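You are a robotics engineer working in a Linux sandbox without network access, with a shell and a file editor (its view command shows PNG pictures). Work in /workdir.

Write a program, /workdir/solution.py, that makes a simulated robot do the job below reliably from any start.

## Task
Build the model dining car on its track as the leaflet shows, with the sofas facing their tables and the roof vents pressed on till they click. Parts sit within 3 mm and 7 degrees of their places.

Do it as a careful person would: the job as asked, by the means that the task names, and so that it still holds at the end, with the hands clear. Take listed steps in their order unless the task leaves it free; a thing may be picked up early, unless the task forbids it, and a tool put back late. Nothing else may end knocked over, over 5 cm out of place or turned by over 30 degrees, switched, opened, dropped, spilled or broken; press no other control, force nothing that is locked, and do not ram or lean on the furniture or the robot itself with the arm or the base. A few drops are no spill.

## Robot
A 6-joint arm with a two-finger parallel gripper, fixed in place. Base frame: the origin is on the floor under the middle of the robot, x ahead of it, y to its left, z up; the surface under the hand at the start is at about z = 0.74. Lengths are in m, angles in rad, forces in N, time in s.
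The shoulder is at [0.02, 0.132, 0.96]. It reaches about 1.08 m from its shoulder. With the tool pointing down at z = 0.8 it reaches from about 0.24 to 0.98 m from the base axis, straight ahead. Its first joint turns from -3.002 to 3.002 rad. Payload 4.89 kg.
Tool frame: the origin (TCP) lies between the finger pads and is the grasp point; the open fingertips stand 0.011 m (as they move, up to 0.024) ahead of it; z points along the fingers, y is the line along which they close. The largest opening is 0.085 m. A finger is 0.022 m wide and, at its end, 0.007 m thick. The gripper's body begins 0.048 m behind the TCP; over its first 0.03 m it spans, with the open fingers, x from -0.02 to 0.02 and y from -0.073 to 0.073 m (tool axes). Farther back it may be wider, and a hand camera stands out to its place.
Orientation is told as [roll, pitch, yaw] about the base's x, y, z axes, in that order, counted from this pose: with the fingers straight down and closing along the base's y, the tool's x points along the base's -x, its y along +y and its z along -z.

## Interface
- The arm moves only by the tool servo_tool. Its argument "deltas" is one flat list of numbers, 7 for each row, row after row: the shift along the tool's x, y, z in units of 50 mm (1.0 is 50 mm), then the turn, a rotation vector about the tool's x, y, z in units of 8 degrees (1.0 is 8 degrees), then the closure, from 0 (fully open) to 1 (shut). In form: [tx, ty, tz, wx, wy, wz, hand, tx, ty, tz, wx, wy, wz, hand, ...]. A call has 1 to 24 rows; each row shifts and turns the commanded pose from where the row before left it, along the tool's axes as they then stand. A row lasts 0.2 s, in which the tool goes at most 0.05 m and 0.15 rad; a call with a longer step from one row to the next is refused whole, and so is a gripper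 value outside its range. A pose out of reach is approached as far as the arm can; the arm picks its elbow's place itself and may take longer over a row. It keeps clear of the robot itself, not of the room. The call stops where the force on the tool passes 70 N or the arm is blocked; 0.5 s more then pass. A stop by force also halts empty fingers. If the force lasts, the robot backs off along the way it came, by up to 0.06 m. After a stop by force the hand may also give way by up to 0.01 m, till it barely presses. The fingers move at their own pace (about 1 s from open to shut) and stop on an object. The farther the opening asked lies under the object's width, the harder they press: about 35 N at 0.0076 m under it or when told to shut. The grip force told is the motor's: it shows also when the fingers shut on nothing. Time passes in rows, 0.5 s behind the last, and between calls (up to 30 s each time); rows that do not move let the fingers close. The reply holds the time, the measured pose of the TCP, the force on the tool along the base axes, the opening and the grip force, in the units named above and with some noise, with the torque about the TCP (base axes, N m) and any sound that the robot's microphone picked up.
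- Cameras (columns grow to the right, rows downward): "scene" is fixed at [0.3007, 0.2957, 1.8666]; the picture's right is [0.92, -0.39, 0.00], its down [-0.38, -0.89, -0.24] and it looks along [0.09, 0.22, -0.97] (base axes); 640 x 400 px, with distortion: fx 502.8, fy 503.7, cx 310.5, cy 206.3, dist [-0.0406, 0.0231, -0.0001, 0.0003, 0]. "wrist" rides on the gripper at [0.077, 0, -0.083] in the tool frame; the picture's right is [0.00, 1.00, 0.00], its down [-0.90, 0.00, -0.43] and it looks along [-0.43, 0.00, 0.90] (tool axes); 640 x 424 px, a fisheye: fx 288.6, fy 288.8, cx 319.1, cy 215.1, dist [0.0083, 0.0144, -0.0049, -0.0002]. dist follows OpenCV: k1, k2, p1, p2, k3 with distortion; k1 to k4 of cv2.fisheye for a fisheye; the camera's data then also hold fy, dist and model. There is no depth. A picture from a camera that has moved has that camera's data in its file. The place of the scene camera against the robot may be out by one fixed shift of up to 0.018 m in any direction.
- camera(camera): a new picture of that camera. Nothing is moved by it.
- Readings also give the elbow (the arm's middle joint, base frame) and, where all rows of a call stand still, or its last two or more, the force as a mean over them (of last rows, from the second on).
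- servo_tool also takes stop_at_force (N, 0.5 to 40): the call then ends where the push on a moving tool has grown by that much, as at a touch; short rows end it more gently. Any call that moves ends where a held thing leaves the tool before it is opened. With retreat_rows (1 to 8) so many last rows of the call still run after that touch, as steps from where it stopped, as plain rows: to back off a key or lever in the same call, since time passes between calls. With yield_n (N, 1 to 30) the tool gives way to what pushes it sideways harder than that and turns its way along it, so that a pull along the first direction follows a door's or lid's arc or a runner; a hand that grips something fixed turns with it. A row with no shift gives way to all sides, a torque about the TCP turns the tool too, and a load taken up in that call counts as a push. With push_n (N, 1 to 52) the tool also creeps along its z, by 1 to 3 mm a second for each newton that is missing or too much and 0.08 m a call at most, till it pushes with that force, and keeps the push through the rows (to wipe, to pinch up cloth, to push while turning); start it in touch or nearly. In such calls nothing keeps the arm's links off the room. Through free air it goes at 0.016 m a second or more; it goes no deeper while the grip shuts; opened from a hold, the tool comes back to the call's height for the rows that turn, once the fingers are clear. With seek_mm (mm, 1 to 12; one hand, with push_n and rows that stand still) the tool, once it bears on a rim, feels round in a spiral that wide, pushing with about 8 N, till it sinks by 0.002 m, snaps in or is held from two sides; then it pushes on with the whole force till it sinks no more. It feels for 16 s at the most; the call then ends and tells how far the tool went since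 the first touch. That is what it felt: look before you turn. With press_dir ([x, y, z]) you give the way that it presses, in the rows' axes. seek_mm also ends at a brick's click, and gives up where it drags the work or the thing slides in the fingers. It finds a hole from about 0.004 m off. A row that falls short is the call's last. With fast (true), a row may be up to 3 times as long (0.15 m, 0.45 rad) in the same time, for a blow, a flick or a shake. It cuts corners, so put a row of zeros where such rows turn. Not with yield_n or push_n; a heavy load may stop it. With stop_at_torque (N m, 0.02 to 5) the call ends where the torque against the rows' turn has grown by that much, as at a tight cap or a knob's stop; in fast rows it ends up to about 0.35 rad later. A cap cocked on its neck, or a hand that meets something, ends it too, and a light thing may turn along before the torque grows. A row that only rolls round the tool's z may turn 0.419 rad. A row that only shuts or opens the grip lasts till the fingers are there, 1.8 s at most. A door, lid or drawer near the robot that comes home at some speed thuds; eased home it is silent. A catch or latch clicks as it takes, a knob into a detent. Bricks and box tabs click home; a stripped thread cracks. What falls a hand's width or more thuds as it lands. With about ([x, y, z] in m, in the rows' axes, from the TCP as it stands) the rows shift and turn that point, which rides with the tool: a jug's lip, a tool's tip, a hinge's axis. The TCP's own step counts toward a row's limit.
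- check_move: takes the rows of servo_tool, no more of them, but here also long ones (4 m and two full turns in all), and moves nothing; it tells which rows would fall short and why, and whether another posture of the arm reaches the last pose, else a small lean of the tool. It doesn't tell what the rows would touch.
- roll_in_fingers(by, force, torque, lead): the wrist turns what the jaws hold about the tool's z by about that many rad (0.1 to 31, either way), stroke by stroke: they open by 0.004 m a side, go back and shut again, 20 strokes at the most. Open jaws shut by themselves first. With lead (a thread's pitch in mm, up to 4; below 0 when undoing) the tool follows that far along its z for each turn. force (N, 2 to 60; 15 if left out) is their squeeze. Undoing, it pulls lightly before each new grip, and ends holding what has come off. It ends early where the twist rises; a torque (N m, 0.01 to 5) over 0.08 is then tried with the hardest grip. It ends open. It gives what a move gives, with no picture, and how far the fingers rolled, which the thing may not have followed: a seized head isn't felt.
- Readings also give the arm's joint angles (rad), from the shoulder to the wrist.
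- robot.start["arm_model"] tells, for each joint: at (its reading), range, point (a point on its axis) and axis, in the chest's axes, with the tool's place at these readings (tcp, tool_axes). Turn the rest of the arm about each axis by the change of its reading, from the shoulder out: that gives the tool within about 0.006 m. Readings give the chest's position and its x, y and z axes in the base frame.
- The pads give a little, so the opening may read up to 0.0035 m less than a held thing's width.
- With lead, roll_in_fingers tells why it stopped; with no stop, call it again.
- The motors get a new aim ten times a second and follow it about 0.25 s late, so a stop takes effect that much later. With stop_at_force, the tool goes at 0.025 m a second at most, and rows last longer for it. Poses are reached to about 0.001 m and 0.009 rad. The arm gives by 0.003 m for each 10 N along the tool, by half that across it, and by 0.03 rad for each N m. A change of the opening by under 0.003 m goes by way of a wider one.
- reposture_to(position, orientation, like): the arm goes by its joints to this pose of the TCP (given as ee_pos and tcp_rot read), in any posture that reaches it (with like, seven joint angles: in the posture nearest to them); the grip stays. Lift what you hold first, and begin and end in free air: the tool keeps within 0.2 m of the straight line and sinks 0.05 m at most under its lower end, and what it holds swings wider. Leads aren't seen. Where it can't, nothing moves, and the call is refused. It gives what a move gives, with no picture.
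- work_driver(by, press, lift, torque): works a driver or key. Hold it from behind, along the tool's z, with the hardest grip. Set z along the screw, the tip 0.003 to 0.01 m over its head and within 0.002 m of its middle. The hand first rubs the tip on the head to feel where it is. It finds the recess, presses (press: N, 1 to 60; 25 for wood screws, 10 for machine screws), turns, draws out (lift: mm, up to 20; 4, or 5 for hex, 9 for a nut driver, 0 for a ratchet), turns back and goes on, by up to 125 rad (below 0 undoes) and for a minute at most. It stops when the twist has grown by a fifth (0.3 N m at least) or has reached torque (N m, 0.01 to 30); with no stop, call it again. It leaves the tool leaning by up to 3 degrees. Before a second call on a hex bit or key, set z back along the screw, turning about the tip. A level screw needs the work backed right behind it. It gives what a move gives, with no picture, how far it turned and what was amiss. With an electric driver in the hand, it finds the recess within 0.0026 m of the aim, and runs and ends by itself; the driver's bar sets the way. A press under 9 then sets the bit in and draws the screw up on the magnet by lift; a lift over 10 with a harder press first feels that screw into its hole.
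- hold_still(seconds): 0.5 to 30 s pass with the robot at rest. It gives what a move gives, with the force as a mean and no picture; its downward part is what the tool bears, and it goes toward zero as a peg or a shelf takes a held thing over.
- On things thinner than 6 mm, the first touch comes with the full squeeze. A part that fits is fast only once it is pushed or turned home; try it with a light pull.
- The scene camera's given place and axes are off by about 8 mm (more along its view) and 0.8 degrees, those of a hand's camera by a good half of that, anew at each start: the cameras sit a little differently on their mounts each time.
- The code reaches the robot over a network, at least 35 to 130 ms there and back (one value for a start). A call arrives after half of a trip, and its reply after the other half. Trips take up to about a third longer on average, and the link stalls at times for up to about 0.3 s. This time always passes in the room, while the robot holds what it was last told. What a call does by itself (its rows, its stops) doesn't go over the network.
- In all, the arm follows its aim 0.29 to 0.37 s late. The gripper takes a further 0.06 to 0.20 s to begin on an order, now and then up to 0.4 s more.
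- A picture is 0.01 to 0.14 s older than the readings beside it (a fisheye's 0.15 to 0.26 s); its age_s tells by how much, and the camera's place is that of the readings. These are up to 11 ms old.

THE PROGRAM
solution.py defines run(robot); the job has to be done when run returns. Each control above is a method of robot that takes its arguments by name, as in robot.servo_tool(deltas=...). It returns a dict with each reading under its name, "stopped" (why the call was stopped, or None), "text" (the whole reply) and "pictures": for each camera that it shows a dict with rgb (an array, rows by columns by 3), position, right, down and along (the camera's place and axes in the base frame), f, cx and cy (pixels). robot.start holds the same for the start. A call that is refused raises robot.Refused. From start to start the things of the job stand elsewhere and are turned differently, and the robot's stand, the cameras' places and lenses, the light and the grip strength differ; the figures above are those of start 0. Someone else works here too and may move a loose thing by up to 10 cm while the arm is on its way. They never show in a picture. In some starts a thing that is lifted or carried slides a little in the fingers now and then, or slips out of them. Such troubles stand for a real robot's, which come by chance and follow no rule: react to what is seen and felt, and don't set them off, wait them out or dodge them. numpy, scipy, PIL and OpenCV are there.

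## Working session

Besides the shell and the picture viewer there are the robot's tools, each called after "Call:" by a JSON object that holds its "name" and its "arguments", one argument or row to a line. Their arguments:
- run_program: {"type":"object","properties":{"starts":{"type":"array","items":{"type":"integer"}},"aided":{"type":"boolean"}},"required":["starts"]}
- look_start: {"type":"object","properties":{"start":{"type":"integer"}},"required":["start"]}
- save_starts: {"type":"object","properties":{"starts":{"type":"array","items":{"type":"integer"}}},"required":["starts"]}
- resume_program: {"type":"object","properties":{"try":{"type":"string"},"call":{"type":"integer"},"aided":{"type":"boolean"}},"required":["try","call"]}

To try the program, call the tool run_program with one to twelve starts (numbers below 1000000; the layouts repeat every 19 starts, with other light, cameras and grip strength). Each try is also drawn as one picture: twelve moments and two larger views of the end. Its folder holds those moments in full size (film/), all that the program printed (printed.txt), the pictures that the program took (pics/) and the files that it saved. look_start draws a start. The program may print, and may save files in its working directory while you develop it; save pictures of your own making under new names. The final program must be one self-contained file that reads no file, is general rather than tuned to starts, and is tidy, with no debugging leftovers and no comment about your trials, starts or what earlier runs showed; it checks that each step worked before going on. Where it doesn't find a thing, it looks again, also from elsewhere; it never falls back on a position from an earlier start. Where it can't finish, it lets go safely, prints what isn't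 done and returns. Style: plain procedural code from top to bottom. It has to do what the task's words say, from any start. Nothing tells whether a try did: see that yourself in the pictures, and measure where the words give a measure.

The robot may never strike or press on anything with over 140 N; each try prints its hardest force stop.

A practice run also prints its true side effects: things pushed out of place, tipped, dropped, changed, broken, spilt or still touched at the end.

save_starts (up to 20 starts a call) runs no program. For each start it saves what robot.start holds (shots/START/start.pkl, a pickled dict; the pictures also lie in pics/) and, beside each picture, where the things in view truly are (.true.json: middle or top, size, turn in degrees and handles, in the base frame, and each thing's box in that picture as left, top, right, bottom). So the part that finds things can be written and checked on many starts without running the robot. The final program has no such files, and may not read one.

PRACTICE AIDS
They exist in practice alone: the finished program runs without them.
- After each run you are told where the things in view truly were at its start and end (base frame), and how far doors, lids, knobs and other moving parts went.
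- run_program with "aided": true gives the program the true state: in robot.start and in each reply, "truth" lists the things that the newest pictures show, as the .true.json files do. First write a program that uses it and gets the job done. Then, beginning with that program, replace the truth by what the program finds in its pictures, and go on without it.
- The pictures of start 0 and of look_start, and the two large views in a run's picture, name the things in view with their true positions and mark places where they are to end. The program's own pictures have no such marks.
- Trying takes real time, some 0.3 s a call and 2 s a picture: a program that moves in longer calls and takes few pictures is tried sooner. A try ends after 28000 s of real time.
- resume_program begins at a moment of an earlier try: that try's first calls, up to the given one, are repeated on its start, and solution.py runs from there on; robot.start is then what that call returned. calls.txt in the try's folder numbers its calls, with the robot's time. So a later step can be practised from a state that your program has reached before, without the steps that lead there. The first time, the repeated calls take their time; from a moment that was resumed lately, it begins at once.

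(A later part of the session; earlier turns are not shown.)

```bash
cd /workdir; cat dev/src/e_grasp.py
```

```text
# ---------------------------------------------------------------- choosing a grip

# The ways to pinch a part: along which of its axes, the width there and the middle of that width.
PINCHES = dict(bogie=[(1, 46, 0), (0, 66, 0)], floor=[(1, 58, 0)],
               counter=[(1, 36, 0), (0, 22, 0), (2, 38.5, 19.2)], table=[(1, 36, 0), (0, 24, 0), (2, 21.3, 10.6)],
               sofa=[(1, 36, 0), (0, 18, 0), (2, 29, 14.4)], end=[(1, 58, 0), (0, 29, -2), (2, 50, 25)],
               wall=[(1, 4, 0)], roof=[(1, 58, 0)], vent=[(1, 17, 0)])
# To be fitted into the car, a part is pinched across from above: the heights over its foot
# that the fingertips may then have, and how far off its middle they may be.
TIP_HEIGHTS = dict(bogie=(9, 14), floor=(2, 4), counter=(6, 14), table=(7, 14), sofa=(3, 8), end=(30, 38),
                   wall=(31,), roof=(2, 4), vent=(2.5,))
SHIFTS = dict(floor=(0, 20, -20, 40, -40), roof=(0, 20, -20, 40, -40), wall=(0, 28, -28, 56, -56),
              sofa=(0, -5), vent=(0,))


def twins_of(kind, pose):
    """The poses in which the part looks just the same."""
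    turns = dict(sofa=1, end=1, vent=12).get(kind, 2)
    return [pose @ at(yaw=2 * np.pi * k / turns) for k in range(turns)]


def grip_of(pose, tool, width, cost, rest=None, way=None, spares=(11, 7)):
    """A grip on a part that lies in this pose, with the tool's pose on the part and the width pinched.

    The fingers come in at the first pose of way, wider by one of the spares, and go along it as they shut.
    A grip with a rest only serves to lay the part down elsewhere, that way up.
    """
    return dict(pose=pose, tool=tool, width=width, cost=cost, rest=rest, way=way or [tool], spares=spares)


def fitting_grips(cell, thing, seat):
    """The grips in which the part can go straight into its seat."""
    kind, track, width = thing['kind'], cell['track']['pose'], PINCHES[thing['kind']][0][1]
    outward = apply(inverse(track), seat[:3, 3])[0] * track[:3, 0]
    grips = []
    for pose, side, (i, height), (j, shift) in product(
            twins_of(kind, thing['pose']), (0, np.pi), enumerate(TIP_HEIGHTS[kind]),
            enumerate(SHIFTS.get(kind, (0, 5, -5)))):
        tool = tool_pose((shift, 0, height + finger_reach(width)), side)
        if pose[2, 2] > 0.88 and reachable(cell, seat @ tool):
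            camera_inside = (seat @ tool)[:3, 0] @ outward < -20
            turn = abs(last_joint(seat @ tool) - last_joint(pose @ tool))
            grips.append(grip_of(pose, tool, width, 2 * i + 3 * j + 3 * camera_inside + turn / 2))
    return grips


def resting_poses(kind, pose, axis):
    """How a part that is pinched along this axis may be laid down: upright or on a side; a roof also on its back.

    A vent may be let go aslant, as it rocks back onto its wide foot.
    """
    up = pose[2, :3] * (np.arange(3) != axis)
    side = abs(up[:2]).argmax() if axis == 2 else 1 - axis
    on_side = np.cross(np.copysign(np.eye(3)[side], up[side]), (0, 0, np.pi / 2))
    turns, poses = [np.zeros(3)] if axis < 2 and up[2] > -0.35 else [], []
    if kind == 'roof':
        turns = turns or [np.array([np.pi, 0, 0])]
    elif up[2] < 0.7:
        turns += [on_side, on_side / 3] if kind == 'vent' else [on_side]
    for turn in turns:
        corners = apply(rigid(turn=turn), SHAPES[kind]['corners'])
        poses.append(rigid(-np.append((corners.min(0) + corners.max(0))[:2] / 2, corners[:, 2].min()), turn))
    return poses


def pinches(kind, pose, axis, width, middle):
    """The tool's poses on the part, with slanted fingers too, in which the pads hold it along this axis.

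    Each comes with a cost, which is low for upright fingers that hold much of the part near its middle.
    """
    cloud, across = SHAPES[kind]['cloud'], np.eye(3)[axis]
    up = pose[2, :3] * (1 - across) / np.linalg.norm(pose[2, :3] * (1 - across))
    level = np.eye(4)
    level[:3, :3] = np.c_[np.cross(across, up), across, up]
    points = apply(inverse(level), cloud)
    level = level @ at(points[:, 0].mean(), middle, points[:, 2].min())
    for side, tilt, height, shift in product((0, np.pi), np.arange(-1.05, 0.6, 0.2625), (2, 6, 12, 20, 30, 55),
                                             (0, 4, -4, 9, -9, 20, -20, 40, -40)):
        tips = level @ tool_pose((shift, 0, height + 11 * abs(np.sin(tilt))), side, tilt)
        x, y, z = apply(inverse(tips), cloud).T
        pressed = (abs(x) < 11) & (z < 0) & (z > -36) & (abs(abs(y) - width / 2) < 1.5)
        depth = min(-z[pressed & (y * s > 0)].min(initial=0) for s in BOTH)
        if depth > 3:
            lever = np.linalg.norm(apply(pose, cloud[pressed].mean(0))[:2] - apply(pose, cloud.mean(0))[:2])
            cost = 4 * abs(tilt) + max(14 - depth, 0) / 1.5 + np.sqrt(lever) + 40 / pressed.sum()
            yield tips @ at(z=-finger_reach(width)), cost


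def shifting_grips(kind, part_pose):
    """The grips in which the part can be laid down elsewhere, upright if it can be."""
    grips = turning_grips(part_pose) if kind == 'roof' else []
    skews = (0, 0.22, -0.22, 0.44, -0.44) if SHAPES[kind]['radius'] < 50 else (0,)
    poses = twins_of(kind, part_pose)[:6 if kind == 'vent' and abs(part_pose[2, 2]) > 0.99 else 1]
    for pose, (axis, width, middle) in product(poses, PINCHES[kind]):
        if abs(pose[2, axis]) > 0.45:
            continue
        for (tool, cost), rest in product(pinches(kind, pose, axis, width, middle), resting_poses(kind, pose, axis)):
            if -1.1 < yaw_and_tilt(rest @ tool)[1] < 0.6 and lowest_of(hand_solids(width)[:2], rest @ tool) > 1.5:
                grips += [grip_of(pose, tool, width, cost + 20 * (rest[2, 2] < 0.8) + 20 * abs(skew), rest,
                                  [skewed(pose, tool, skew)], np.array([11, 7]) + 30 * abs(skew)) for skew in skews]
    return grips


def skewed(pose, tool, skew):
    """The tool's pose on the part, turned about the plumb line; the fingers then turn the part as they shut."""
    tips = apply(tool, (0, 0, 15))
    return rigid(tips, skew * pose[2, :3]) @ at(*-tips) @ tool


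def face_up(wall_pose):
    return max(twins_of('wall', wall_pose), key=lambda pose: pose[2, 1])


def lying_flat(foot):
    """A wall that lies face up, with its foot this far along y."""
    return rigid((0, foot, 2.1), (np.pi / 2, 0, 0))


def flat_grips(wall_pose):
    """The grips across a fallen wall, or across one of its rails, in which it can be laid over an edge of the rack."""
    pose, grips = face_up(wall_pose), []
    spans = (49.6, 24.8, (0, 28, 56, 84, 112)), (20, 10, (0, 58, 86)), (7, 46, (0, 58, 86))
    for (width, middle, shifts), side, way, depth in product(spans, (0, np.pi), BOTH, (4, -0.8)):
        face = rigid((0, -2.1, middle), (-np.pi / 2, 0, 0))
        grips += [grip_of(pose, face @ tool_pose((way * shift, 0, finger_reach(width) - depth), side), width,
                          shift / 12 - width / 8 - depth, lying_flat(24.8)) for shift in shifts]
    return grips if pose[2, 1] > 0.8 else []


def scooping_grips(wall_pose):
    """The grips for a fallen wall with room under its top edge: the fingers raise that edge as they shut.

    Those near its ends only serve to stand it in the rack again.
    """
    pose, edge = face_up(wall_pose), np.array([0, -2.1, 49.6])
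    raised = rigid(turn=(min(np.arcsin(pose[2, 2].clip(-1, 1)) - np.pi / 4, 0), 0, 0))
    grips = []
    for side, shift in product((0, np.pi), range(-112, 113, 28)):
        tool = tool_pose((shift, 0, 36.6 + finger_reach(4)), side)
        way = [at(*edge - apply(raised, edge)) @ raised @ at(y=8.4) @ tool, raised @ tool]
        cost, rest = (-30, None) if abs(shift) < 60 else (0, np.eye(4))
        grips.append(grip_of(pose, tool, 4, cost + abs(shift) / 6, rest, way, (23,)))
    return grips if pose[2, 2] > -0.1 and abs(pose[2, 0]) < 0.3 else []


def turning_grips(roof_pose):
    """The slanted grips near the ends of a roof that lies on its back, in which it can be turned over."""
    tool = rigid((0, 0, 14.75), (np.pi, 0, 0)) @ tool_pose((95, 0, 12.5), 0, -1.05) @ at(z=-finger_reach(58))
    return [dict(grip_of(pose, tool, 58, -20, np.eye(4)), turning=True)
            for pose in twins_of('roof', roof_pose) if pose[2, 2] < -0.9]


def lowest_of(solids, pose):
    return apply(pose, np.vstack([part['corners'] for part in solids]))[:, 2].min()


def room_for(cell, tool, gap, points):
    """How far the hand stays from the points as it comes in to this pose; 0 if it can't come there."""
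    hand, back = hand_solids(gap), tool @ at(z=-45)
    if lowest_of(hand, tool) < cell['table'] + 1.5 or not all(
            reachable(cell, pose) for pose in (tool, back, at(z=60) @ tool)):
        return 0.0
    room = 30.0
    for pose in (tool, tool @ at(z=-22), back, at(z=25) @ back):
        if room > 1.5:
            room = min(room, distance_to(hand, pose, points))
    return room


def between_pads(tool, gap, points):
    """Whether any of the points is between the fingers."""
    x, y, z = apply(inverse(tool @ at(z=finger_reach(gap))), points).T
    return ((abs(x) < 11) & (abs(y) < gap / 2) & (z < -3) & (z > -45)).any()


def best_grip(cell, thing, grips):
    """The best of the grips that is in reach, has room, takes nothing else along and has not just failed.

    It comes with the opening to come in with.
    """
    points, others, best = obstacle_points(cell), obstacle_points(cell, but=thing), None
    grips = [grip for grip in grips if not any(
        max(offset(grip['pose'] @ grip['way'][0], tool, 30)) < 4 for tool in cell['failed poses'])]
    for grip in grips:
        grip['cost'] += abs(last_joint(grip['pose'] @ grip['way'][0]))
    for grip in sorted(grips, key=lambda grip: grip['cost']):
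        for spare in grip['spares']:
            if best and grip['cost'] > best['cost']:
                return best
            tool, opening = grip['pose'] @ grip['way'][0], min(grip['width'] + spare, 85)
            if len(grip['way']) == 1 and between_pads(tool, opening, others):
                continue
            room = room_for(cell, tool, opening, points)
            cost = grip['cost'] + 2 * max(5 - room, 0)
            if room > 1.5 and (not best or cost < best['cost']):
                best = dict(grip, cost=cost, opening=opening)
    return best


def under_car(cell, thing):
    """Whether some of the part lies under the car's floor, or nearly."""
    points = apply(thing['pose'], SHAPES[thing['kind']]['cloud'])
    return any((abs(apply(inverse(floor['pose']), points) - (0, 0, -30)) < (158, 34, 37)).all(1).any()
               for floor in things_of(cell, 'floor', True))


def choose_grip(cell, thing, seat):
    """A grip that takes the part straight to its seat, else one to lay it down better with, else None."""
    if grip := best_grip(cell, thing, fitting_grips(cell, thing, seat)):
        return grip
    if thing['kind'] == 'wall':
        may_rise = thing['pose'][2, 2] > 0.7 or not under_car(cell, thing)
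        return best_grip(cell, thing, flat_grips(thing['pose']) + scooping_grips(thing['pose']) * bool(may_rise))
    return best_grip(cell, thing, shifting_grips(thing['kind'], thing['pose']))


# ---------------------------------------------------------------- taking a part and laying it down

def look_at(cell, thing):
    """Look closely at a loose thing; returns it as it now stands, or None if it isn't about there."""
    pose, kind = thing['pose'], thing['kind']
    picture = look_from(cell, views_of(pose[:3, 3], 100 + 0.7 * SHAPES[kind]['radius'],
                                       heading(pose[:3, 3]) + np.array([0, 0.7, -0.7, 1.4, -1.4])))
    if picture is None:
        return None
    if stands_loose(cell, thing):
        thing.update(identify(cell, picture, kind, *pose[:2, 3]) or {})
    else:
        thing['pose'] = refit(cell, picture, thing)[0]
    update_things(cell, picture)
    return nearest_of(cell, kind, pose)


def can_wait(cell, thing):
    """Whether the part is a fallen wall that is in nothing's way: it is raised more easily on the empty rack."""
    return thing['kind'] == 'wall' and all(
        gap_between(thing, other) > 6 for other in cell['things'] if other is not thing)


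def find_part(cell, kind, seat):
    """A loose part of this kind, measured from near by; one that has just been lost comes first."""
    lost = {other: locate(cell, other, cell['lost'].pop(other)) for other in list(cell['lost'])}.get(kind)
    if lost and not can_wait(cell, lost):
        return lost
    search_table(cell, {kind: 1} if kind in NEEDED else {})
    if parts := things_of(cell, kind):
        thing = min(parts, key=lambda part: (can_wait(cell, part), apart(part['pose'], seat)))
        if found := lost if thing is lost else look_at(cell, thing):
            return found
        raise Mishap('it is not where it was')
    for x, y in STATIONS:
        if thing := locate(cell, kind, cell['track']['pose'] @ at(x, y)):
            return thing
    raise Unfinished(f'no {kind} was found')


def pick_up(cell, thing, grip):
    """Go over the part, measure it once more, and take it with this grip."""
    thing['pose'], width = grip['pose'], grip['width']
    cloud = apply(inverse(grip['tool']), SHAPES[thing['kind']]['cloud'])
    back = at(z=cloud[np.hypot(cloud[:, 0], cloud[:, 1]) < 45, 2].min() - 8 - finger_reach(width))
    set_opening(cell, grip['opening'])
    travel(cell, thing['pose'] @ grip['way'][0] @ back)
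    picture = photograph(cell)
    loose = stands_loose(cell, thing)
    pose, quality = fit_edges(cell, [picture], thing, LEVEL, (6, 3, 1.5)) if loose else refit(cell, picture, thing)
    if quality > 0.35 and colour_share(cell, picture, thing)[1] > 0.3:
        thing['pose'], way = pose, [pose @ tool for tool in grip['way']]
        move_to(cell, way[0] @ back)
        if move_to(cell, way[0], step=4, stop_at_force=5):
            settle(cell, way[0], 0.9)
            cell['closure'] = 1.0
            for tool in way[1:]:
                move_to(cell, tool, step=12)
            set_opening(cell, 0)
            if (0.9 if grip['rest'] is None else 0.3) * width - 1 < cell['gap'] < width + grip['spares'][-1] - 4:
                # Shutting squares the part between the pads; what is left of the miss stays.
                miss = inverse(cell['tool']) @ way[-1]
                thing['in hand'] = rigid(miss[:3, 3] * (1, 0, 1), turn_of(miss) * (0, 1, 0)) @ inverse(grip['tool'])
                thing.update(grip=grip, gap=cell['gap'])
                cell['held'] = thing
                return
            set_opening(cell, grip['opening'])
        cell['failed poses'].append(way[0])
        move_to(cell, cell['aim'] @ back, step=10)
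    lose(cell, thing)
    raise Mishap('it could not be taken')


def let_go(cell):
    """Open the fingers a little and draw them back clear of the part."""
    held, cell['held'] = cell['held'], None
    set_opening(cell, held['grip']['width'] + 9)
    move_to(cell, cell['aim'] @ at(z=-55), step=10)


def give_up_grip(cell, reason):
    """Let go of a part that has not been lifted, so as to try another grip."""
    held = cell['held']
    cell['failed poses'].append(cell['aim'])
    let_go(cell)
    lose(cell, held)
    raise Mishap(reason)


def table_places(cell):
    """Poses in which the held part can lie on the table: first those near by, well in reach and with much room."""
    held, edges, tree = cell['held'], cell['table edges'], cKDTree(obstacle_points(cell)[:, :2])
    rest = np.eye(4) if held['grip']['rest'] is None else held['grip']['rest']
    cloud = SHAPES[held['kind']]['cloud']
    spots = apply(cell['track']['pose'], np.mgrid[-500:500:20, -200:300:20, :1].reshape(3, -1).T)
    awkward = (abs(np.hypot(*spots[:, :2].T) - 630) - 170).clip(0)
    costs = np.linalg.norm(spots - held['pose'][:3, 3], axis=1) + 3 * awkward
    options = []
    for yaw in heading(cell['track']['pose'][:3, 0]) + np.arange(12) * np.pi / 6:
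        outlines = spots[:, None, :2] + apply(at(yaw=yaw) @ rest, cloud[::len(cloud) // 40 + 1])[:, :2]
        on_table = (outlines @ edges[:, :2].T + edges[:, 2] < 0).all((1, 2))
        room = tree.query(outlines, distance_upper_bound=60)[0].min(1).clip(0, 60)
        turn = np.linalg.norm(turn_of(inverse(at(yaw=yaw) @ rest) @ held['pose']))
        options += [(costs[i] - 8 * room[i] + 20 * turn, at(*spots[i], yaw) @ rest)
                    for i in np.flatnonzero(on_table & (room > 8))]
    return [pose for _, pose in sorted(options, key=lambda option: option[0])]


def rack_places(cell):
    """Poses for the held wall: upright in a slot of the rack, or flat on it with its top edge standing out."""
    held, stand = cell['held'], things_of(cell, 'empty_rack', True)[0]
    if held['grip']['width'] < 5:
        poses = [pose for side in BOTH for pose in twins_of('wall', stand['pose'] @ at(0, RACK_Y * side, RACK_Z))]
    else:
        edges = [(x, 42 * side, np.pi * (side > 0)) for x in (0, 70, -70) for side in BOTH]
        edges += [(140 * side, 0, side * np.pi / 2) for side in BOTH]
        ledges = [stand['pose'] @ at(x, y, RACK_TOP, yaw) @ lying_flat(34.6) for x, y, yaw in edges]
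        poses = [pose for pose in ledges
                 if best_grip(cell, held, [grip for grip in scooping_grips(pose) if grip['rest'] is None])]
    points = obstacle_points(cell, but=stand)
    return sorted((pose for pose in poses if distance_to(SHAPES['wall']['solids'], pose, points) > 3),
                  key=lambda pose: apart(pose, held['pose']))


def way_down(held, place):
    """The tool's poses that lay the held part in this place.

    A roof that is being turned over is stood on its far end, and swivels between the pads as the hand sinks.
    """
    if not held['grip'].get('turning'):
        return [place @ inverse(held['in hand'])]
    return [place @ tool_pose((248 * np.cos(a) - 153 - 40 * a, 0, 240 * np.sin(a) + 4), np.pi, 0.3 + 1.25 * a)
            @ at(z=-finger_reach(58)) for a in np.linspace(0.8, 0, 24)]


def free_places(cell, first):
    """The places for the held part at which the hand has room as well: this first one, then the best of the others."""
    held, points = cell['held'], obstacle_points(cell)
    on_rack, room, lift = (rack_places(cell), 1.5, 6) if held['kind'] == 'wall' else ([], 8, 4)
    for place in sorted(on_rack + table_places(cell), key=lambda place: not np.array_equal(place, first)):
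        way = way_down(held, place)
        if (all(apart(way[0], tool) > 25 for tool in cell['failed poses'])
                and all(map(wrist_is_free, line(cell['aim'], way[0], 100)))
                and all(room_for(cell, at(z=lift) @ tool, held['grip']['width'] + 9, points) > room
                        for tool in way[::4])):
            yield place


def choose_place(cell, first=None):
    """The best free place for the held part; if it won't be upright there, one from which it can be set upright."""
    held, righting = cell['held'], []
    rest = held['grip']['rest']
    if rest is not None and rest[2, 2] < 0.8:
        righting = [grip for grip in shifting_grips(held['kind'], rest) if grip['rest'][2, 2] > 0.8]
    places = []
    for place in islice(free_places(cell, first), 80):
        grips = [dict(grip, pose=place @ inverse(rest) @ grip['pose']) for grip in righting]
        if not grips or best_grip(cell, held, grips):
            return place
        places.append(place)
    if places:
        return places[0]
    if held['pose'][2, 3] < held['grip']['pose'][2, 3] + 5:
        give_up_grip(cell, 'it cannot be laid down in this grip')
    raise Mishap('there is no room to lay it down')


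def set_down(cell):
    """Lay the held part on the table, or a wall on the rack, after a look at whether the place is still free."""
    held, place = cell['held'], choose_place(cell)
    try:
        travel(cell, at(z=55) @ way_down(held, place)[0])
        update_things(cell, photograph(cell))
        place = choose_place(cell, place)
        travel(cell, at(z=20) @ way_down(held, place)[0])
    except Mishap:
        cell['failed poses'].append(way_down(held, place)[0])
        raise
    follow(cell, [at(z=20) @ tool for tool in way_down(held, place)], rest=0, stop_at_force=15)
    move_up(cell, -26, step=1.5, stop_at_force=3)
    let_go(cell)
    held['pose'] = place
    lose(cell, held)


def ways_out(cell, thing):
    """Level shifts of the part: first those that give it room without pushing it into the other things."""
    others = [other for other in cell['things'] if other is not thing]
    cloud, points = apply(thing['pose'], SHAPES[thing['kind']]['cloud']), obstacle_points(cell, but=thing)
    in_plan, edges = cKDTree(points[points[:, 2] > cloud[:, 2].min() + 2, :2]), cell['table edges']
    touch, options = min(0, *(gap_between(thing, other) for other in others)) - 1, []
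    for angle in heading(cell['track']['pose'][:3, 0]) + np.arange(24) * np.pi / 12:
        pushed = 0.0
        for length in range(10, 130, 10):
            shift = length * np.array([np.cos(angle), np.sin(angle), 0])
            moved, plan = dict(thing, pose=at(*shift) @ thing['pose']), (cloud + shift)[:, :2]
            pushed += sum(max(touch - gap_between(moved, other), 0) for other in others)
            cramped = (50 - in_plan.query(plan)[0].clip(0, 50)).mean()
            outside = (plan @ edges[:, :2].T + edges[:, 2]).max().clip(0)
            far = max(np.hypot(*plan.mean(0)) - 800, 0)
            detour = abs(length - 30) / (5 + SHAPES[thing['kind']]['radius'] / 5)
            options.append((cramped + 10 * pushed + outside + far / 5 + detour, shift))
    return [shift for _, shift in sorted(options, key=lambda option: option[0])]


def draw_out(cell):
    """Slide the part that has just been taken out from under the car: lifted there, it would tip the car over."""
    held, others = cell['held'], obstacle_points(cell)
    if not under_car(cell, held):
        return
    for shift in ways_out(cell, held):
        hands = [at(*share * shift + (0, 0, 3)) @ cell['aim'] for share in (0.5, 1)]
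        if (np.linalg.norm(shift) < 55 and not under_car(cell, dict(held, pose=at(*0.7 * shift) @ held['pose']))
                and all(distance_to(hand_solids(cell['gap']), hand, others) > 1 for hand in hands)):
            move_to(cell, hands[-1], step=3, stop_at_force=5)
            break
    if under_car(cell, held):
        give_up_grip(cell, 'it is still under the car')


def pressing_poses(thing):
    """Poses in which the shut fingertips bear on the part from above, first the upright ones near its middle."""
    cloud, options = apply(thing['pose'], SHAPES[thing['kind']]['cloud']), []
    for spot, yaw, tilt in product(cloud[::len(cloud) // 25 + 1], np.arange(12) * np.pi / 6, (0, 0.3, -0.3, 0.6, -0.6)):
        top = cloud[np.hypot(*(cloud - spot)[:, :2].T) < 12, 2].max() + 11 * abs(np.sin(tilt))
        tool = tool_pose((*spot[:2], top), yaw, tilt) @ at(z=-finger_reach(0))
        options.append((np.hypot(*(spot - cloud.mean(0))[:2]) + 30 * abs(tilt) + abs(last_joint(tool)), tool))
    return [tool for _, tool in sorted(options, key=lambda option: option[0])]


def drag_clear(cell, thing):
    """Press the shut fingers on a part that offers no grip, and drag it to where it has more room."""
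    lose(cell, thing)
    others = obstacle_points(cell)
    tools = list(islice((tool for tool in pressing_poses(thing) if room_for(cell, tool, 0, others) > 3), 60))
    for shift, tool in product(ways_out(cell, thing)[:40], tools):
        if all(room_for(cell, at(*share * shift) @ tool, 0, others) > 3 for share in (1, 0.7, 0.35)):
            set_opening(cell, 0)
            travel(cell, tool @ at(z=-15))
            move_to(cell, tool @ at(z=6), step=2, stop_at_force=3)
            follow(cell, line(cell['aim'], at(*shift) @ cell['aim'], 3), push_n=6, stop_at_force=15)
            move_to(cell, cell['tool'] @ at(z=-45), step=10)
            lose(cell, dict(thing, pose=at(*shift) @ thing['pose']))
            return
    raise Mishap('there is no way to get at it')


def make_room(cell, thing, seat):
    """Drag a part that offers no grip to where it does; if there is no such place, shift the loose part next to it."""
    others = [other for other in cell['things'] if other is not thing]
    neighbours = [other for other in others if stands_loose(cell, other) and gap_between(thing, other) < 29]
    dragged = dict(thing, pose=at(*ways_out(cell, thing)[0]) @ thing['pose'])
    if neighbours and not choose_grip(dict(cell, things=[*others, dragged]), dragged, seat):
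        neighbour = min(neighbours, key=lambda other: gap_between(thing, other))
        if grip := best_grip(cell, neighbour, shifting_grips(neighbour['kind'], neighbour['pose'])):
            pick_up(cell, neighbour, grip)
            set_down(cell)
        else:
            drag_clear(cell, neighbour)
    else:
        drag_clear(cell, thing)
```

```bash
cd /workdir; cat dev/src/c_motion.py dev/src/d_survey.py
```

```text
# ---------------------------------------------------------------- the arm's reach

ARM_AXIS, SHOULDER_HEIGHT, FULL_STRETCH = np.array([60.0, 0.0]), 960, 811


def wrist_joints(tool):
    """Where the wrist's three joints are, from the hand back, for this pose of the tool."""
    last = apply(tool, (0, 0, -242))
    outward = last[:2] - ARM_AXIS
    swing = heading(outward) - np.arcsin(min(134 / np.linalg.norm(outward), 1))
    aside = np.array([-np.sin(swing), np.cos(swing), 0])
    link = np.cross(aside, tool[:3, 2])
    middle = last + 100 * link / np.linalg.norm(link)
    return np.array([last, middle, middle - 134 * aside])


def stretch(tool):
    return np.linalg.norm(wrist_joints(tool)[2] - (*ARM_AXIS, SHOULDER_HEIGHT))


def elbow_crowding(tool):
    """By how much the elbow leans back too far towards the robot's right, where it would meet the robot's body."""
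    wrist, reach = wrist_joints(tool)[2] - (*ARM_AXIS, SHOULDER_HEIGHT), stretch(tool)
    rise = np.arcsin(wrist[2] / reach) + np.arccos(min((425 ** 2 + reach ** 2 - 392 ** 2) / (850 * reach), 1))
    return max(425 * max(-np.cos(rise), 0) * np.sin(heading(wrist)) - 80, 0)


def last_joint(tool):
    last, middle, _ = wrist_joints(tool)
    return -heading((middle - last) @ tool[:3, :3])


def neutral_yaw(position):
    """The yaw at which the last joint stands about in the middle of its range."""
    return heading(position) - 0.2


def wrist_is_free(tool):
    """Whether the hand is well out of line with the wrist's first axis."""
    _, middle, first = wrist_joints(tool)
    return abs((middle - first) @ tool[:3, 2]) < 0.8 * 134


def behind_leaflet(cell, tool):
    """Whether any of the hand or of the arm's links is behind the leaflet's face, where it could tip it over."""
    joints = np.vstack([wrist_joints(tool), (*ARM_AXIS, SHOULDER_HEIGHT)])
    links = np.linspace(joints[:-1], joints[1:], 12).reshape(-1, 3)
    hand = apply(tool, np.vstack([part['corners'] for part in hand_solids(40)]))
    for leaflet, (points, girth) in product(things_of(cell, 'leaflet', True), ((hand, 0), (links, 55))):
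        x, y, z = apply(inverse(leaflet['pose']), points).T
        if ((abs(x) < 210 + girth) & (y > 0.577 * z - girth) & (z < 257 + girth)).any():
            return True
    return False


def reachable(cell, tool):
    """Whether the arm gets there with its wrist well over the things on the table."""
    joints = wrist_joints(tool)
    return (165 < stretch(tool) < FULL_STRETCH and abs(last_joint(tool)) < 2.85 and wrist_is_free(tool)
            and joints[:, 2].min() > cell['table'] + 125 and np.hypot(*joints[0, :2]) > 290
            and not elbow_crowding(tool) and not behind_leaflet(cell, tool))


# ---------------------------------------------------------------- moving

class Mishap(Exception):
    """A step went wrong, and may be tried again."""


class Unfinished(Exception):
    """The job can't go on."""


def forget(cell, thing):
    cell['things'] = [other for other in cell['things'] if other is not thing]


def lose(cell, thing):
    """Note that the part has to be looked for afresh, however it lies, near where it last was."""
    forget(cell, thing)
    cell['lost'][thing['kind']] = thing['pose']


def note_reading(cell, reply):
    tool = at(*np.array(reply['ee_pos']) * 1000 + cell['reading offset'])
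    tool[:3, :3] = Rotation.from_euler('xyz', reply['tcp_rot']).as_matrix() @ np.diag([-1, 1, -1])
    cell.update(tool=tool, aim=tool, gap=reply['finger_gap'] * 1000, moment=np.array(reply['moment']),
                force=np.array(reply.get('mean force') or reply['wrist_force']))
    cell['sounds'] += str(reply.get('heard', ''))
    if held := cell['held']:
        held['pose'] = tool @ held['in hand']
        if cell['gap'] < 0.4 * held['gap']:
            cell['held'] = None
            lose(cell, held)
            raise Mishap('it slipped out of the fingers')


def line(start, goal, step=40.0):
    """Poses from start to goal, turning the way that the last joint allows."""
    yaws = []
    for pose in (start, goal):
        about = neutral_yaw(pose[:3, 3]) - last_joint(pose)
        yaws.append(about + wrap(yaw_and_tilt(pose)[0] - about))
    spin, shift = yaws[1] - yaws[0], goal[:3, 3] - start[:3, 3]
    rest = turn_of(inverse(at(yaw=spin) @ start) @ goal)
    turn = abs(spin) + np.linalg.norm(rest)
    count = int(max(np.linalg.norm(shift) / step, turn / np.clip(step / 240, 0.04, 0.12))) + 1
    return [at(*start[:3, 3] + share * shift, share * spin) @ rigid(turn=turn_of(start)) @ rigid(turn=share * rest)
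            for share in np.arange(1, count + 1) / count]


def follow(cell, poses, rest=2, **options):
    """Go through the poses and rest for some rows; False if the arm was stopped or fell short.

    The joints move in coarse steps, so the tool ends up to a millimetre beside its aim.
    That much is mostly let be: chasing it would only make the tool jump about.
    """
    poses = poses + poses[-1:] * rest
    for first in range(0, len(poses), 24):
        leg = poses[first:first + 24]
        steps = [inverse(before) @ after for before, after in zip([cell['aim'], *leg], leg)]
        rows = [[*step[:3, 3] / 50, *turn_of(step) / np.radians(8), cell['closure']] for step in steps]
        reply = cell['robot'].servo_tool(deltas=np.ravel(rows).tolist(), **options)
        note_reading(cell, reply)
        if 'left the tool' in str(reply['stopped']):
            if not cell['held']:
                return follow(cell, line(cell['aim'], leg[0], 10) + poses[first + 1:], 0, **options)
            note_reading(cell, cell['robot'].hold_still(seconds=1.5))
        lag = inverse(cell['tool']) @ leg[-1]
        if reply['stopped'] or np.linalg.norm(lag[:3, 3]) > 9 or np.linalg.norm(turn_of(lag)) > 0.028:
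            return False
        cell['aim'] = cell['tool'] @ rigid(0.75 * lag[:3, 3].clip(-0.8, 0.8), 0.75 * turn_of(lag).clip(-0.005, 0.005))
    return True


def move_to(cell, goal, step=40.0, **options):
    return follow(cell, line(cell['aim'], goal, step), **options)


def move_up(cell, height, step=10.0, **options):
    return move_to(cell, at(z=height) @ cell['aim'], step, **options)


def offset(pose, goal, span):
    """How far points up to span along the x axis are from their places: level and in height."""
    points = [(span * s, 0, 0) for s in BOTH]
    gaps = apply(pose, points) - apply(goal, points)
    return np.hypot(gaps[:, 0], gaps[:, 1]).max(), abs(gaps[:, 2]).max()


def settle(cell, goal, tolerance, span=30, tries=4):
    """Correct the tool's pose till it is at the goal."""
    for _ in range(tries):
        level, height = offset(cell['tool'], goal, span)
        if level < tolerance and height < tolerance + span / 150:
            break
        move_to(cell, goal, step=5)


def set_opening(cell, gap):
    cell['closure'] = float(np.clip(1 - gap / 85.3, 0, 1))
    follow(cell, [cell['aim']], rest=0)


def obstacle_points(cell, but=None):
    clouds = [apply(thing['pose'], SHAPES[thing['kind']]['cloud'])
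              for thing in cell['things'] if thing is not cell['held'] and thing is not but]
    return np.vstack([np.zeros((1, 3)), *clouds])


def distance_to(solids, pose, points):
    """About the least distance from the points to the solids, up to 30 mm; negative inside."""
    local, least = apply(inverse(pose), points[np.hypot(*(points[:, :2] - pose[:2, 3]).T) < 300]), 30.0
    for part in solids:
        close = ((local > part['corners'].min(0) - 30) & (local < part['corners'].max(0) + 30)).all(1)
        if close.any():
            least = min(least, (local[close] @ part['planes'][:, :3].T + part['planes'][:, 3]).max(1).min())
    return least


def map_squares(points):
    return tuple(np.clip(points[:, :2] / 5 + 300, 0, 599).astype(int).T)


def safe_heights(cell):
    """For each 5 mm square of the table, the height above which the hand and its load may pass."""
    points = obstacle_points(cell)
    heights = np.full((600, 600), cell['table'] + 45, np.float32)
    np.maximum.at(heights, map_squares(points), points[:, 2])
    return cv2.dilate(heights, cv2.getStructuringElement(cv2.MORPH_ELLIPSE, (7, 7))) + 13


def way_over(heights, body, stops, step):
    """Poses along the stops, raised so that the body's points clear the heights: first up, then down."""
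    way = np.array([stops[0], *(pose for start, end in zip(stops, stops[1:]) for pose in line(start, end, step))])
    for _ in range(3):
        needed = []
        for pose in way:
            outward = 1.2 * elbow_crowding(pose) - max(stretch(pose) - FULL_STRETCH, 0)
            pose[:2, 3] *= 1 + outward / np.hypot(*pose[:2, 3])
            points = apply(pose, body)
            needed.append(pose[2, 3] + (heights[map_squares(points)] - points[:, 2]).max())
        z = np.maximum(way[:, 2, 3], maximum_filter1d(needed, 3))
        way[:, 2, 3] = np.minimum(np.maximum.accumulate(z), np.maximum.accumulate(z[::-1])[::-1])
    return way


def detours(cell, goal):
    """Lists of stops that lead the held part along either side of the car, and in from there."""
    track, direct = cell['track']['pose'], line(cell['aim'], goal, 20)
    for side in BOTH:
        stops = [at(*track[:3, 1] * (100 * side - (inverse(track) @ pose @ cell['held']['in hand'])[1, 3])) @ pose
                 for pose in (direct[len(direct) // 3], goal)]
        if all(reachable(cell, at(z=60) @ stop) for stop in stops):
            yield from (stops, stops[1:])


def travel(cell, goal):
    """Go up, across as low as is safely clear, and down to the goal by feel.

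    A part in hand is carried slowly and low, round the tall things rather than over them.
    """
    held, heights, body = cell['held'], safe_heights(cell), surface_points(hand_solids(cell['gap']), 12)
    if held:
        step, body = 20, np.vstack([body, apply(held['in hand'], SHAPES[held['kind']]['cloud'])])
        low = at(z=min(cell['aim'][2, 3] - goal[2, 3], 0)) @ goal
        ways = [way_over(heights, body, [cell['aim'], *stops, low], step) for stops in [[], *detours(cell, low)]]
        across = min(ways, key=lambda way: (((way @ held['in hand'])[:, 2, 3] - cell['table']) ** 2).sum())
        across[-1, 2, 3] = max(across[-1, 2, 3], goal[2, 3])
    else:
        step = 32
        across = way_over(heights, body, [cell['aim'], goal], step)
    way = [pose for start, end in zip([cell['aim'], *across], across) for pose in line(start, end, 1.45 * step)]
    arrived = follow(cell, way)
    if arrived and across[-1, 2, 3] > goal[2, 3] + 1:
        arrived = move_to(cell, goal, step=5, stop_at_force=8)
    if not arrived:
        raise Mishap('the arm did not get to where it had to go')
    settle(cell, goal, 1.5, tries=2)


def photograph(cell):
    return prepare_picture(cell, cell['robot'].camera(camera='wrist')['pictures']['wrist'])


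def look_from(cell, views):
    """Take a picture from the first of the views that is free and in reach, or from where the arm got to."""
    hand, points = hand_solids(85), obstacle_points(cell)
    for view in views:
        if reachable(cell, view) and distance_to(hand, view, points) > 12:
            try:
                travel(cell, view)
                if cell['closure'] > 0.01:
                    set_opening(cell, 85)
            except Mishap as trouble:
                print(f'While looking: {trouble}.')
            return photograph(cell)
    return None


def views_of(point, distance, yaws, tilts=(0.0, 0.35, 0.65)):
    return [tool_pose(point, yaw, tilt) @ at(z=-distance - back)
            for back in (0, 50, 120) for tilt in tilts for yaw in yaws]


# ---------------------------------------------------------------- keeping track of the things

LEVEL = (3, 3, 0, 0, 0, 0.1)
NEEDED = dict(floor=1, rack=1, roof=1, bogie=2, counter=1, table=2, sofa=4, end=2, vent=2)
STATIONS = [(0, -100), (0, 170), (-380, -40), (380, -40), (-330, 230), (330, 230)]


def things_of(cell, kind, placed=False):
    return [thing for thing in cell['things'] if thing['kind'] == kind and thing['placed'] == placed]


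def apart(pose, other):
    return np.linalg.norm(pose[:2, 3] - other[:2, 3])


def stands_loose(cell, thing):
    return not thing['placed'] and thing['pose'][2, 2] > 0.9999 and abs(thing['pose'][2, 3] - cell['table']) < 0.5


def gap_between(thing, other):
    points = apply(thing['pose'], SHAPES[thing['kind']]['cloud'])
    return distance_to(SHAPES[other['kind']]['solids'], other['pose'], points)


def collide(thing, other):
    return gap_between(thing, other) < (3 if other['kind'] == 'leaflet' else -3)


def refit(cell, picture, thing):
    """The pose of a thing that should be within a millimetre or so of its known one, and the fit's quality."""
    return fit_edges(cell, [picture], thing, (0.5, 0.5, 0, 0, 0, 0.5 / SHAPES[thing['kind']]['radius']))


def silhouette(cell, picture, thing, colours=None, margin=0):
    """The pixels that the thing covers, or only its solids of these colours."""
    mask = np.zeros(picture['labels'].shape, np.uint8)
    for part in SHAPES[thing['kind']]['solids']:
        if colours is None or part['colour'] in colours:
            for corners in part['triangles'] if len(part['triangles']) <= 44 else [part['corners']]:
                border = np.linspace(corners, np.roll(corners, 1, axis=0), 6).reshape(-1, 3)
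                pixels = project(cell, picture, apply(thing['pose'], border))
                cv2.fillConvexPoly(mask, cv2.convexHull(pixels.round().astype(np.int32)), 1)
    return cv2.dilate(mask, None, iterations=margin) > 0


def colour_overlap(cell, picture, thing):
    """How well the thing's silhouette and the patch of its colours there cover each other, from 0 to 1."""
    inside = silhouette(cell, picture, thing)
    around = (cv2.dilate(inside.astype(np.uint8), None, iterations=7) > 0) & ~inside
    own = np.isin(picture['labels'], SHAPES[thing['kind']]['colours'])
    return (own & inside).sum() / ((inside & (picture['labels'] != HIDDEN)).sum() + (own & around).sum() + 1)


def labels_at(cell, picture, thing, points):
    """The colours that the picture shows at these points of the thing; HIDDEN where they are not in view."""
    pixels = project(cell, picture, points)[None].astype(np.float32)
    labels = cv2.remap(picture['labels'], pixels, None, cv2.INTER_NEAREST, borderValue=HIDDEN)[0]
    return np.where(unobstructed(cell, picture, thing, points), labels, HIDDEN)


def colour_share(cell, picture, thing):
    """The share of the thing that is in view, and the share of that which has its colours."""
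    model = SHAPES[thing['kind']]
    labels = labels_at(cell, picture, thing, apply(thing['pose'], model['cloud'][::len(model['cloud']) // 150 + 1]))
    return (labels != HIDDEN).mean(), np.isin(labels, model['colours']).sum() / max((labels != HIDDEN).sum(), 1)


def identify(cell, picture, kind, x, y):
    """The thing of this kind that stands about there, if the picture shows one."""
    radius = SHAPES[kind]['radius']
    full_turn = dict(vent=0.1, sofa=2 * np.pi, end=2 * np.pi).get(kind, np.pi)
    poses = [at(x, y, cell['table'], yaw) for yaw in np.arange(0, full_turn, np.pi / 12)]
    matches = match_outline(cell, picture, kind, poses, 0.4 * radius + 4)
    options = []
    for overlap, _, pose in matches[:3]:
        if overlap > max(0.4, 0.85 * matches[0][0]):
            poses = [pose @ at(yaw=turn) for turn in np.radians([-6, -3, 0, 3, 6])]
            for overlap, on_table, pose in match_outline(cell, picture, kind, poses, 4 + radius / 6)[:1]:
                thing = dict(kind=kind, pose=pose, placed=False)
                thing['pose'], quality = fit_edges(cell, [picture], thing, LEVEL, (4, 2.5, 1.5))
                thing['score'] = overlap + quality
                if overlap > 0.55 and on_table > 0.45 and quality > 0.3 and thing['score'] + on_table > 2.05:
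                    options.append(thing)
    return max(options, key=lambda thing: thing['score'], default=None)


def detect(cell, picture, kind):
    """The things of this kind that the picture shows standing on the table, the surest first."""
    found = [identify(cell, picture, kind, x, y) for x, y in colour_blobs(cell, picture, kind)]
    return sorted(filter(None, found), key=lambda thing: -thing['score'])


def detect_leaflet(cell, picture):
    """The leaflet, which leans behind the track and faces it, if the picture shows it."""
    leaflet = dict(kind='leaflet', pose=cell['track']['pose'] @ at(y=260), placed=True)
    for turns, reach in ((np.arange(-40, 41, 5), 150), (np.arange(-6, 7), 40), (np.arange(-2, 2.1, 0.5), 12)):
        poses = [leaflet['pose'] @ at(yaw=turn) for turn in np.radians(turns)]
        matches = match_outline(cell, picture, 'leaflet', poses, reach)
        if not matches:
            return []
        leaflet['score'], _, leaflet['pose'] = matches[0]
    leaflet['pose'], quality = fit_edges(cell, [picture], leaflet, LEVEL, (6, 4, 2.5))
    return [leaflet] if leaflet['score'] > 0.68 and quality > 0.5 else []


def update_things(cell, picture):
    """Check the loose things that are in view, and add those that are new or were moved."""
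    if not things_of(cell, 'leaflet', True):
        cell['things'] += detect_leaflet(cell, picture)
    eye = camera_pose(cell, picture)
    unexplained, doubtful = dict(picture, labels=picture['labels'].copy()), []
    for thing in cell['things']:
        in_view, coloured = colour_share(cell, picture, thing)
        if in_view > 0.5 and stands_loose(cell, thing):
            pose, quality = fit_edges(cell, [picture], thing, LEVEL, (4, 2.5, 1.5))
            if quality < 0.4 or coloured < 0.5:
                doubtful.append((thing, coloured))
                continue
            if apart(eye, pose) < eye[2, 3] - cell['table']:
                thing['pose'] = pose
        if in_view:
            unexplained['labels'][silhouette(cell, picture, thing, margin=1)] = HIDDEN
    for thing, _ in doubtful:
        forget(cell, thing)
    for kind, count in NEEDED.items():
        if len(things_of(cell, kind, True)) == count or count == 1 and things_of(cell, kind):
            continue
        for thing in detect(cell, unexplained, kind)[:count]:
            surplus = sum(other['kind'] == kind for other in cell['things']) >= count
            if thing['score'] > 1.45 * surplus and not any(collide(thing, other) for other in cell['things']):
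                cell['things'].append(thing)
    for thing, coloured in doubtful:
        replaced = any(other['kind'] == thing['kind'] and apart(other['pose'], thing['pose'])
                       < SHAPES[thing['kind']]['radius'] for other in cell['things'])
        if coloured > 0.35 and not replaced:
            cell['things'].append(thing)


def overview(cell, point, turn=0.0):
    """Look down from high over the point, or from as near to it as the arm gets."""
    distance = np.hypot(*point[:2])
    views = [tool_pose((*point[:2] * np.clip(distance, *limits) / distance, cell['table'] + 305),
                       heading(point) + turn) for limits in ((400, 800), (460, 700))]
    return look_from(cell, views)


def middle_of_parts(cell, picture):
    """The middle of the coloured parts that the picture shows on the green table, else the point under the hand."""
    low = cell['tool'][:2, 3] - 700
    labels = plan_view(cell, picture, low, low + 1400, cell['table'], 4)
    table = cv2.morphologyEx((labels == GREEN).astype(np.uint8), cv2.MORPH_CLOSE, np.ones((25, 25)), borderValue=0)
    parts = np.argwhere(np.isin(labels, [TAN, BLUE, PURPLE, RED]) & (table > 0))
    return low + 4 * np.median(parts, axis=0)[::-1] if len(parts) > 30 else cell['tool'][:2, 3]


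def find_track(cell):
    """Go over the middle of the parts and look for the track; its y axis points away from the robot."""
    picture = prepare_picture(cell, cell['robot'].start['pictures']['wrist'])
    for turn in (0, 0, 1.2, -1.2, 2.2, -2.2):
        picture = overview(cell, middle_of_parts(cell, picture), turn) or picture
        for track in detect(cell, picture, 'track')[:1]:
            if track['pose'][:2, 1] @ track['pose'][:2, 3] < 0:
                track['pose'] = track['pose'] @ at(yaw=np.pi)
            return dict(track, placed=True)
    raise Unfinished('the track was not found')


def search_table(cell, wanted):
    """Look the table over, and again from other sides, till so many of each kind are known."""
    for turn, shift in ((0, 0), (1.3, 60), (-1.3, -60)):
        for x, y in STATIONS:
            if things_of(cell, 'leaflet', True) and all(len(things_of(cell, kind)) >= wanted[kind] for kind in wanted):
                return
            if picture := overview(cell, apply(cell['track']['pose'], (x + shift, y + shift, 0)), turn):
                update_things(cell, picture)


def sight_track(cell, picture):
    """The track's edges in a picture of the camera that is not yet calibrated, if they can be told."""
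    for z in (0, 6, -6, 11, -11):
        poses = [cell['track']['pose'] @ at(z=z, yaw=yaw) for yaw in np.radians([-2, -1, 0, 1, 2])]
        for _, _, pose in match_outline(cell, picture, 'track', poses, 25)[:1]:
            pose, quality = fit_edges(cell, [picture], dict(cell['track'], pose=pose),
                                      (5, 5, 8, 0.02, 0.02, 0.05), (6, 4, 3, 2, 1.5))
            if quality > 0.65:
                return find_edges(cell, picture, cell['track'], pose, 1.5)
    return None


def calibrate(cell):
    """Find how the hand camera sits on its mount, and the table's height, from views of the track."""
    track, pictures, tools = cell['track'], [], []
    for x, turn, tilt in ((0, 0, 0), (0, 0, 0.3), (0, 0, -0.5), (100, 1.4, 0), (-90, 2.6, 0),
                          (-100, -1.4, 0), (90, -2.6, 0)):
        point = apply(track['pose'], (x, 0, 20))
        if picture := look_from(cell, views_of(point, 105, [neutral_yaw(point) + turn], [tilt])):
            pictures.append(picture)
            tools.append(cell['tool'])
    edge_sets = [edges for picture in pictures if (edges := sight_track(cell, picture))]
    if len(edge_sets) < 3:
        raise Mishap('the hand camera could not be calibrated on the track')
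    spread = (20, 20, 20, 0, 0, 0.1, 10, 10, 10, 0.03, 0.03, 0.03)
    for scale in (10, 2, 0.5):
        track['pose'], _, _ = adjust_pose(cell, edge_sets, track['pose'], track['pose'], spread, np.zeros(12), scale)
    track['pose'], quality = fit_edges(cell, pictures, track, spread, (3, 2, 1.5))
    if quality < 0.6:
        raise Mishap('the views of the track do not agree')
    cell['table'] = track['pose'][2, 3]
    # The camera's given places also stand a little aside of the readings, the same way everywhere.
    gaps = np.concatenate([picture['given'][:3, 3] - tool[:3, 3] for picture, tool in zip(pictures, tools)])
    terms = np.vstack([np.c_[tool[:3, :3], np.eye(3)[:, :2]] for tool in tools])
    solution = np.linalg.lstsq(terms, gaps, rcond=None)[0]
    turns = [(inverse(tool) @ picture['given'])[:3, :3] for picture, tool in zip(pictures, tools)]
    cell['mount'] = rigid(solution[:3], Rotation.from_matrix(turns).mean().as_rotvec())
    cell['reading offset'] = cell['reading offset'] + np.append(solution[3:], 0)
```

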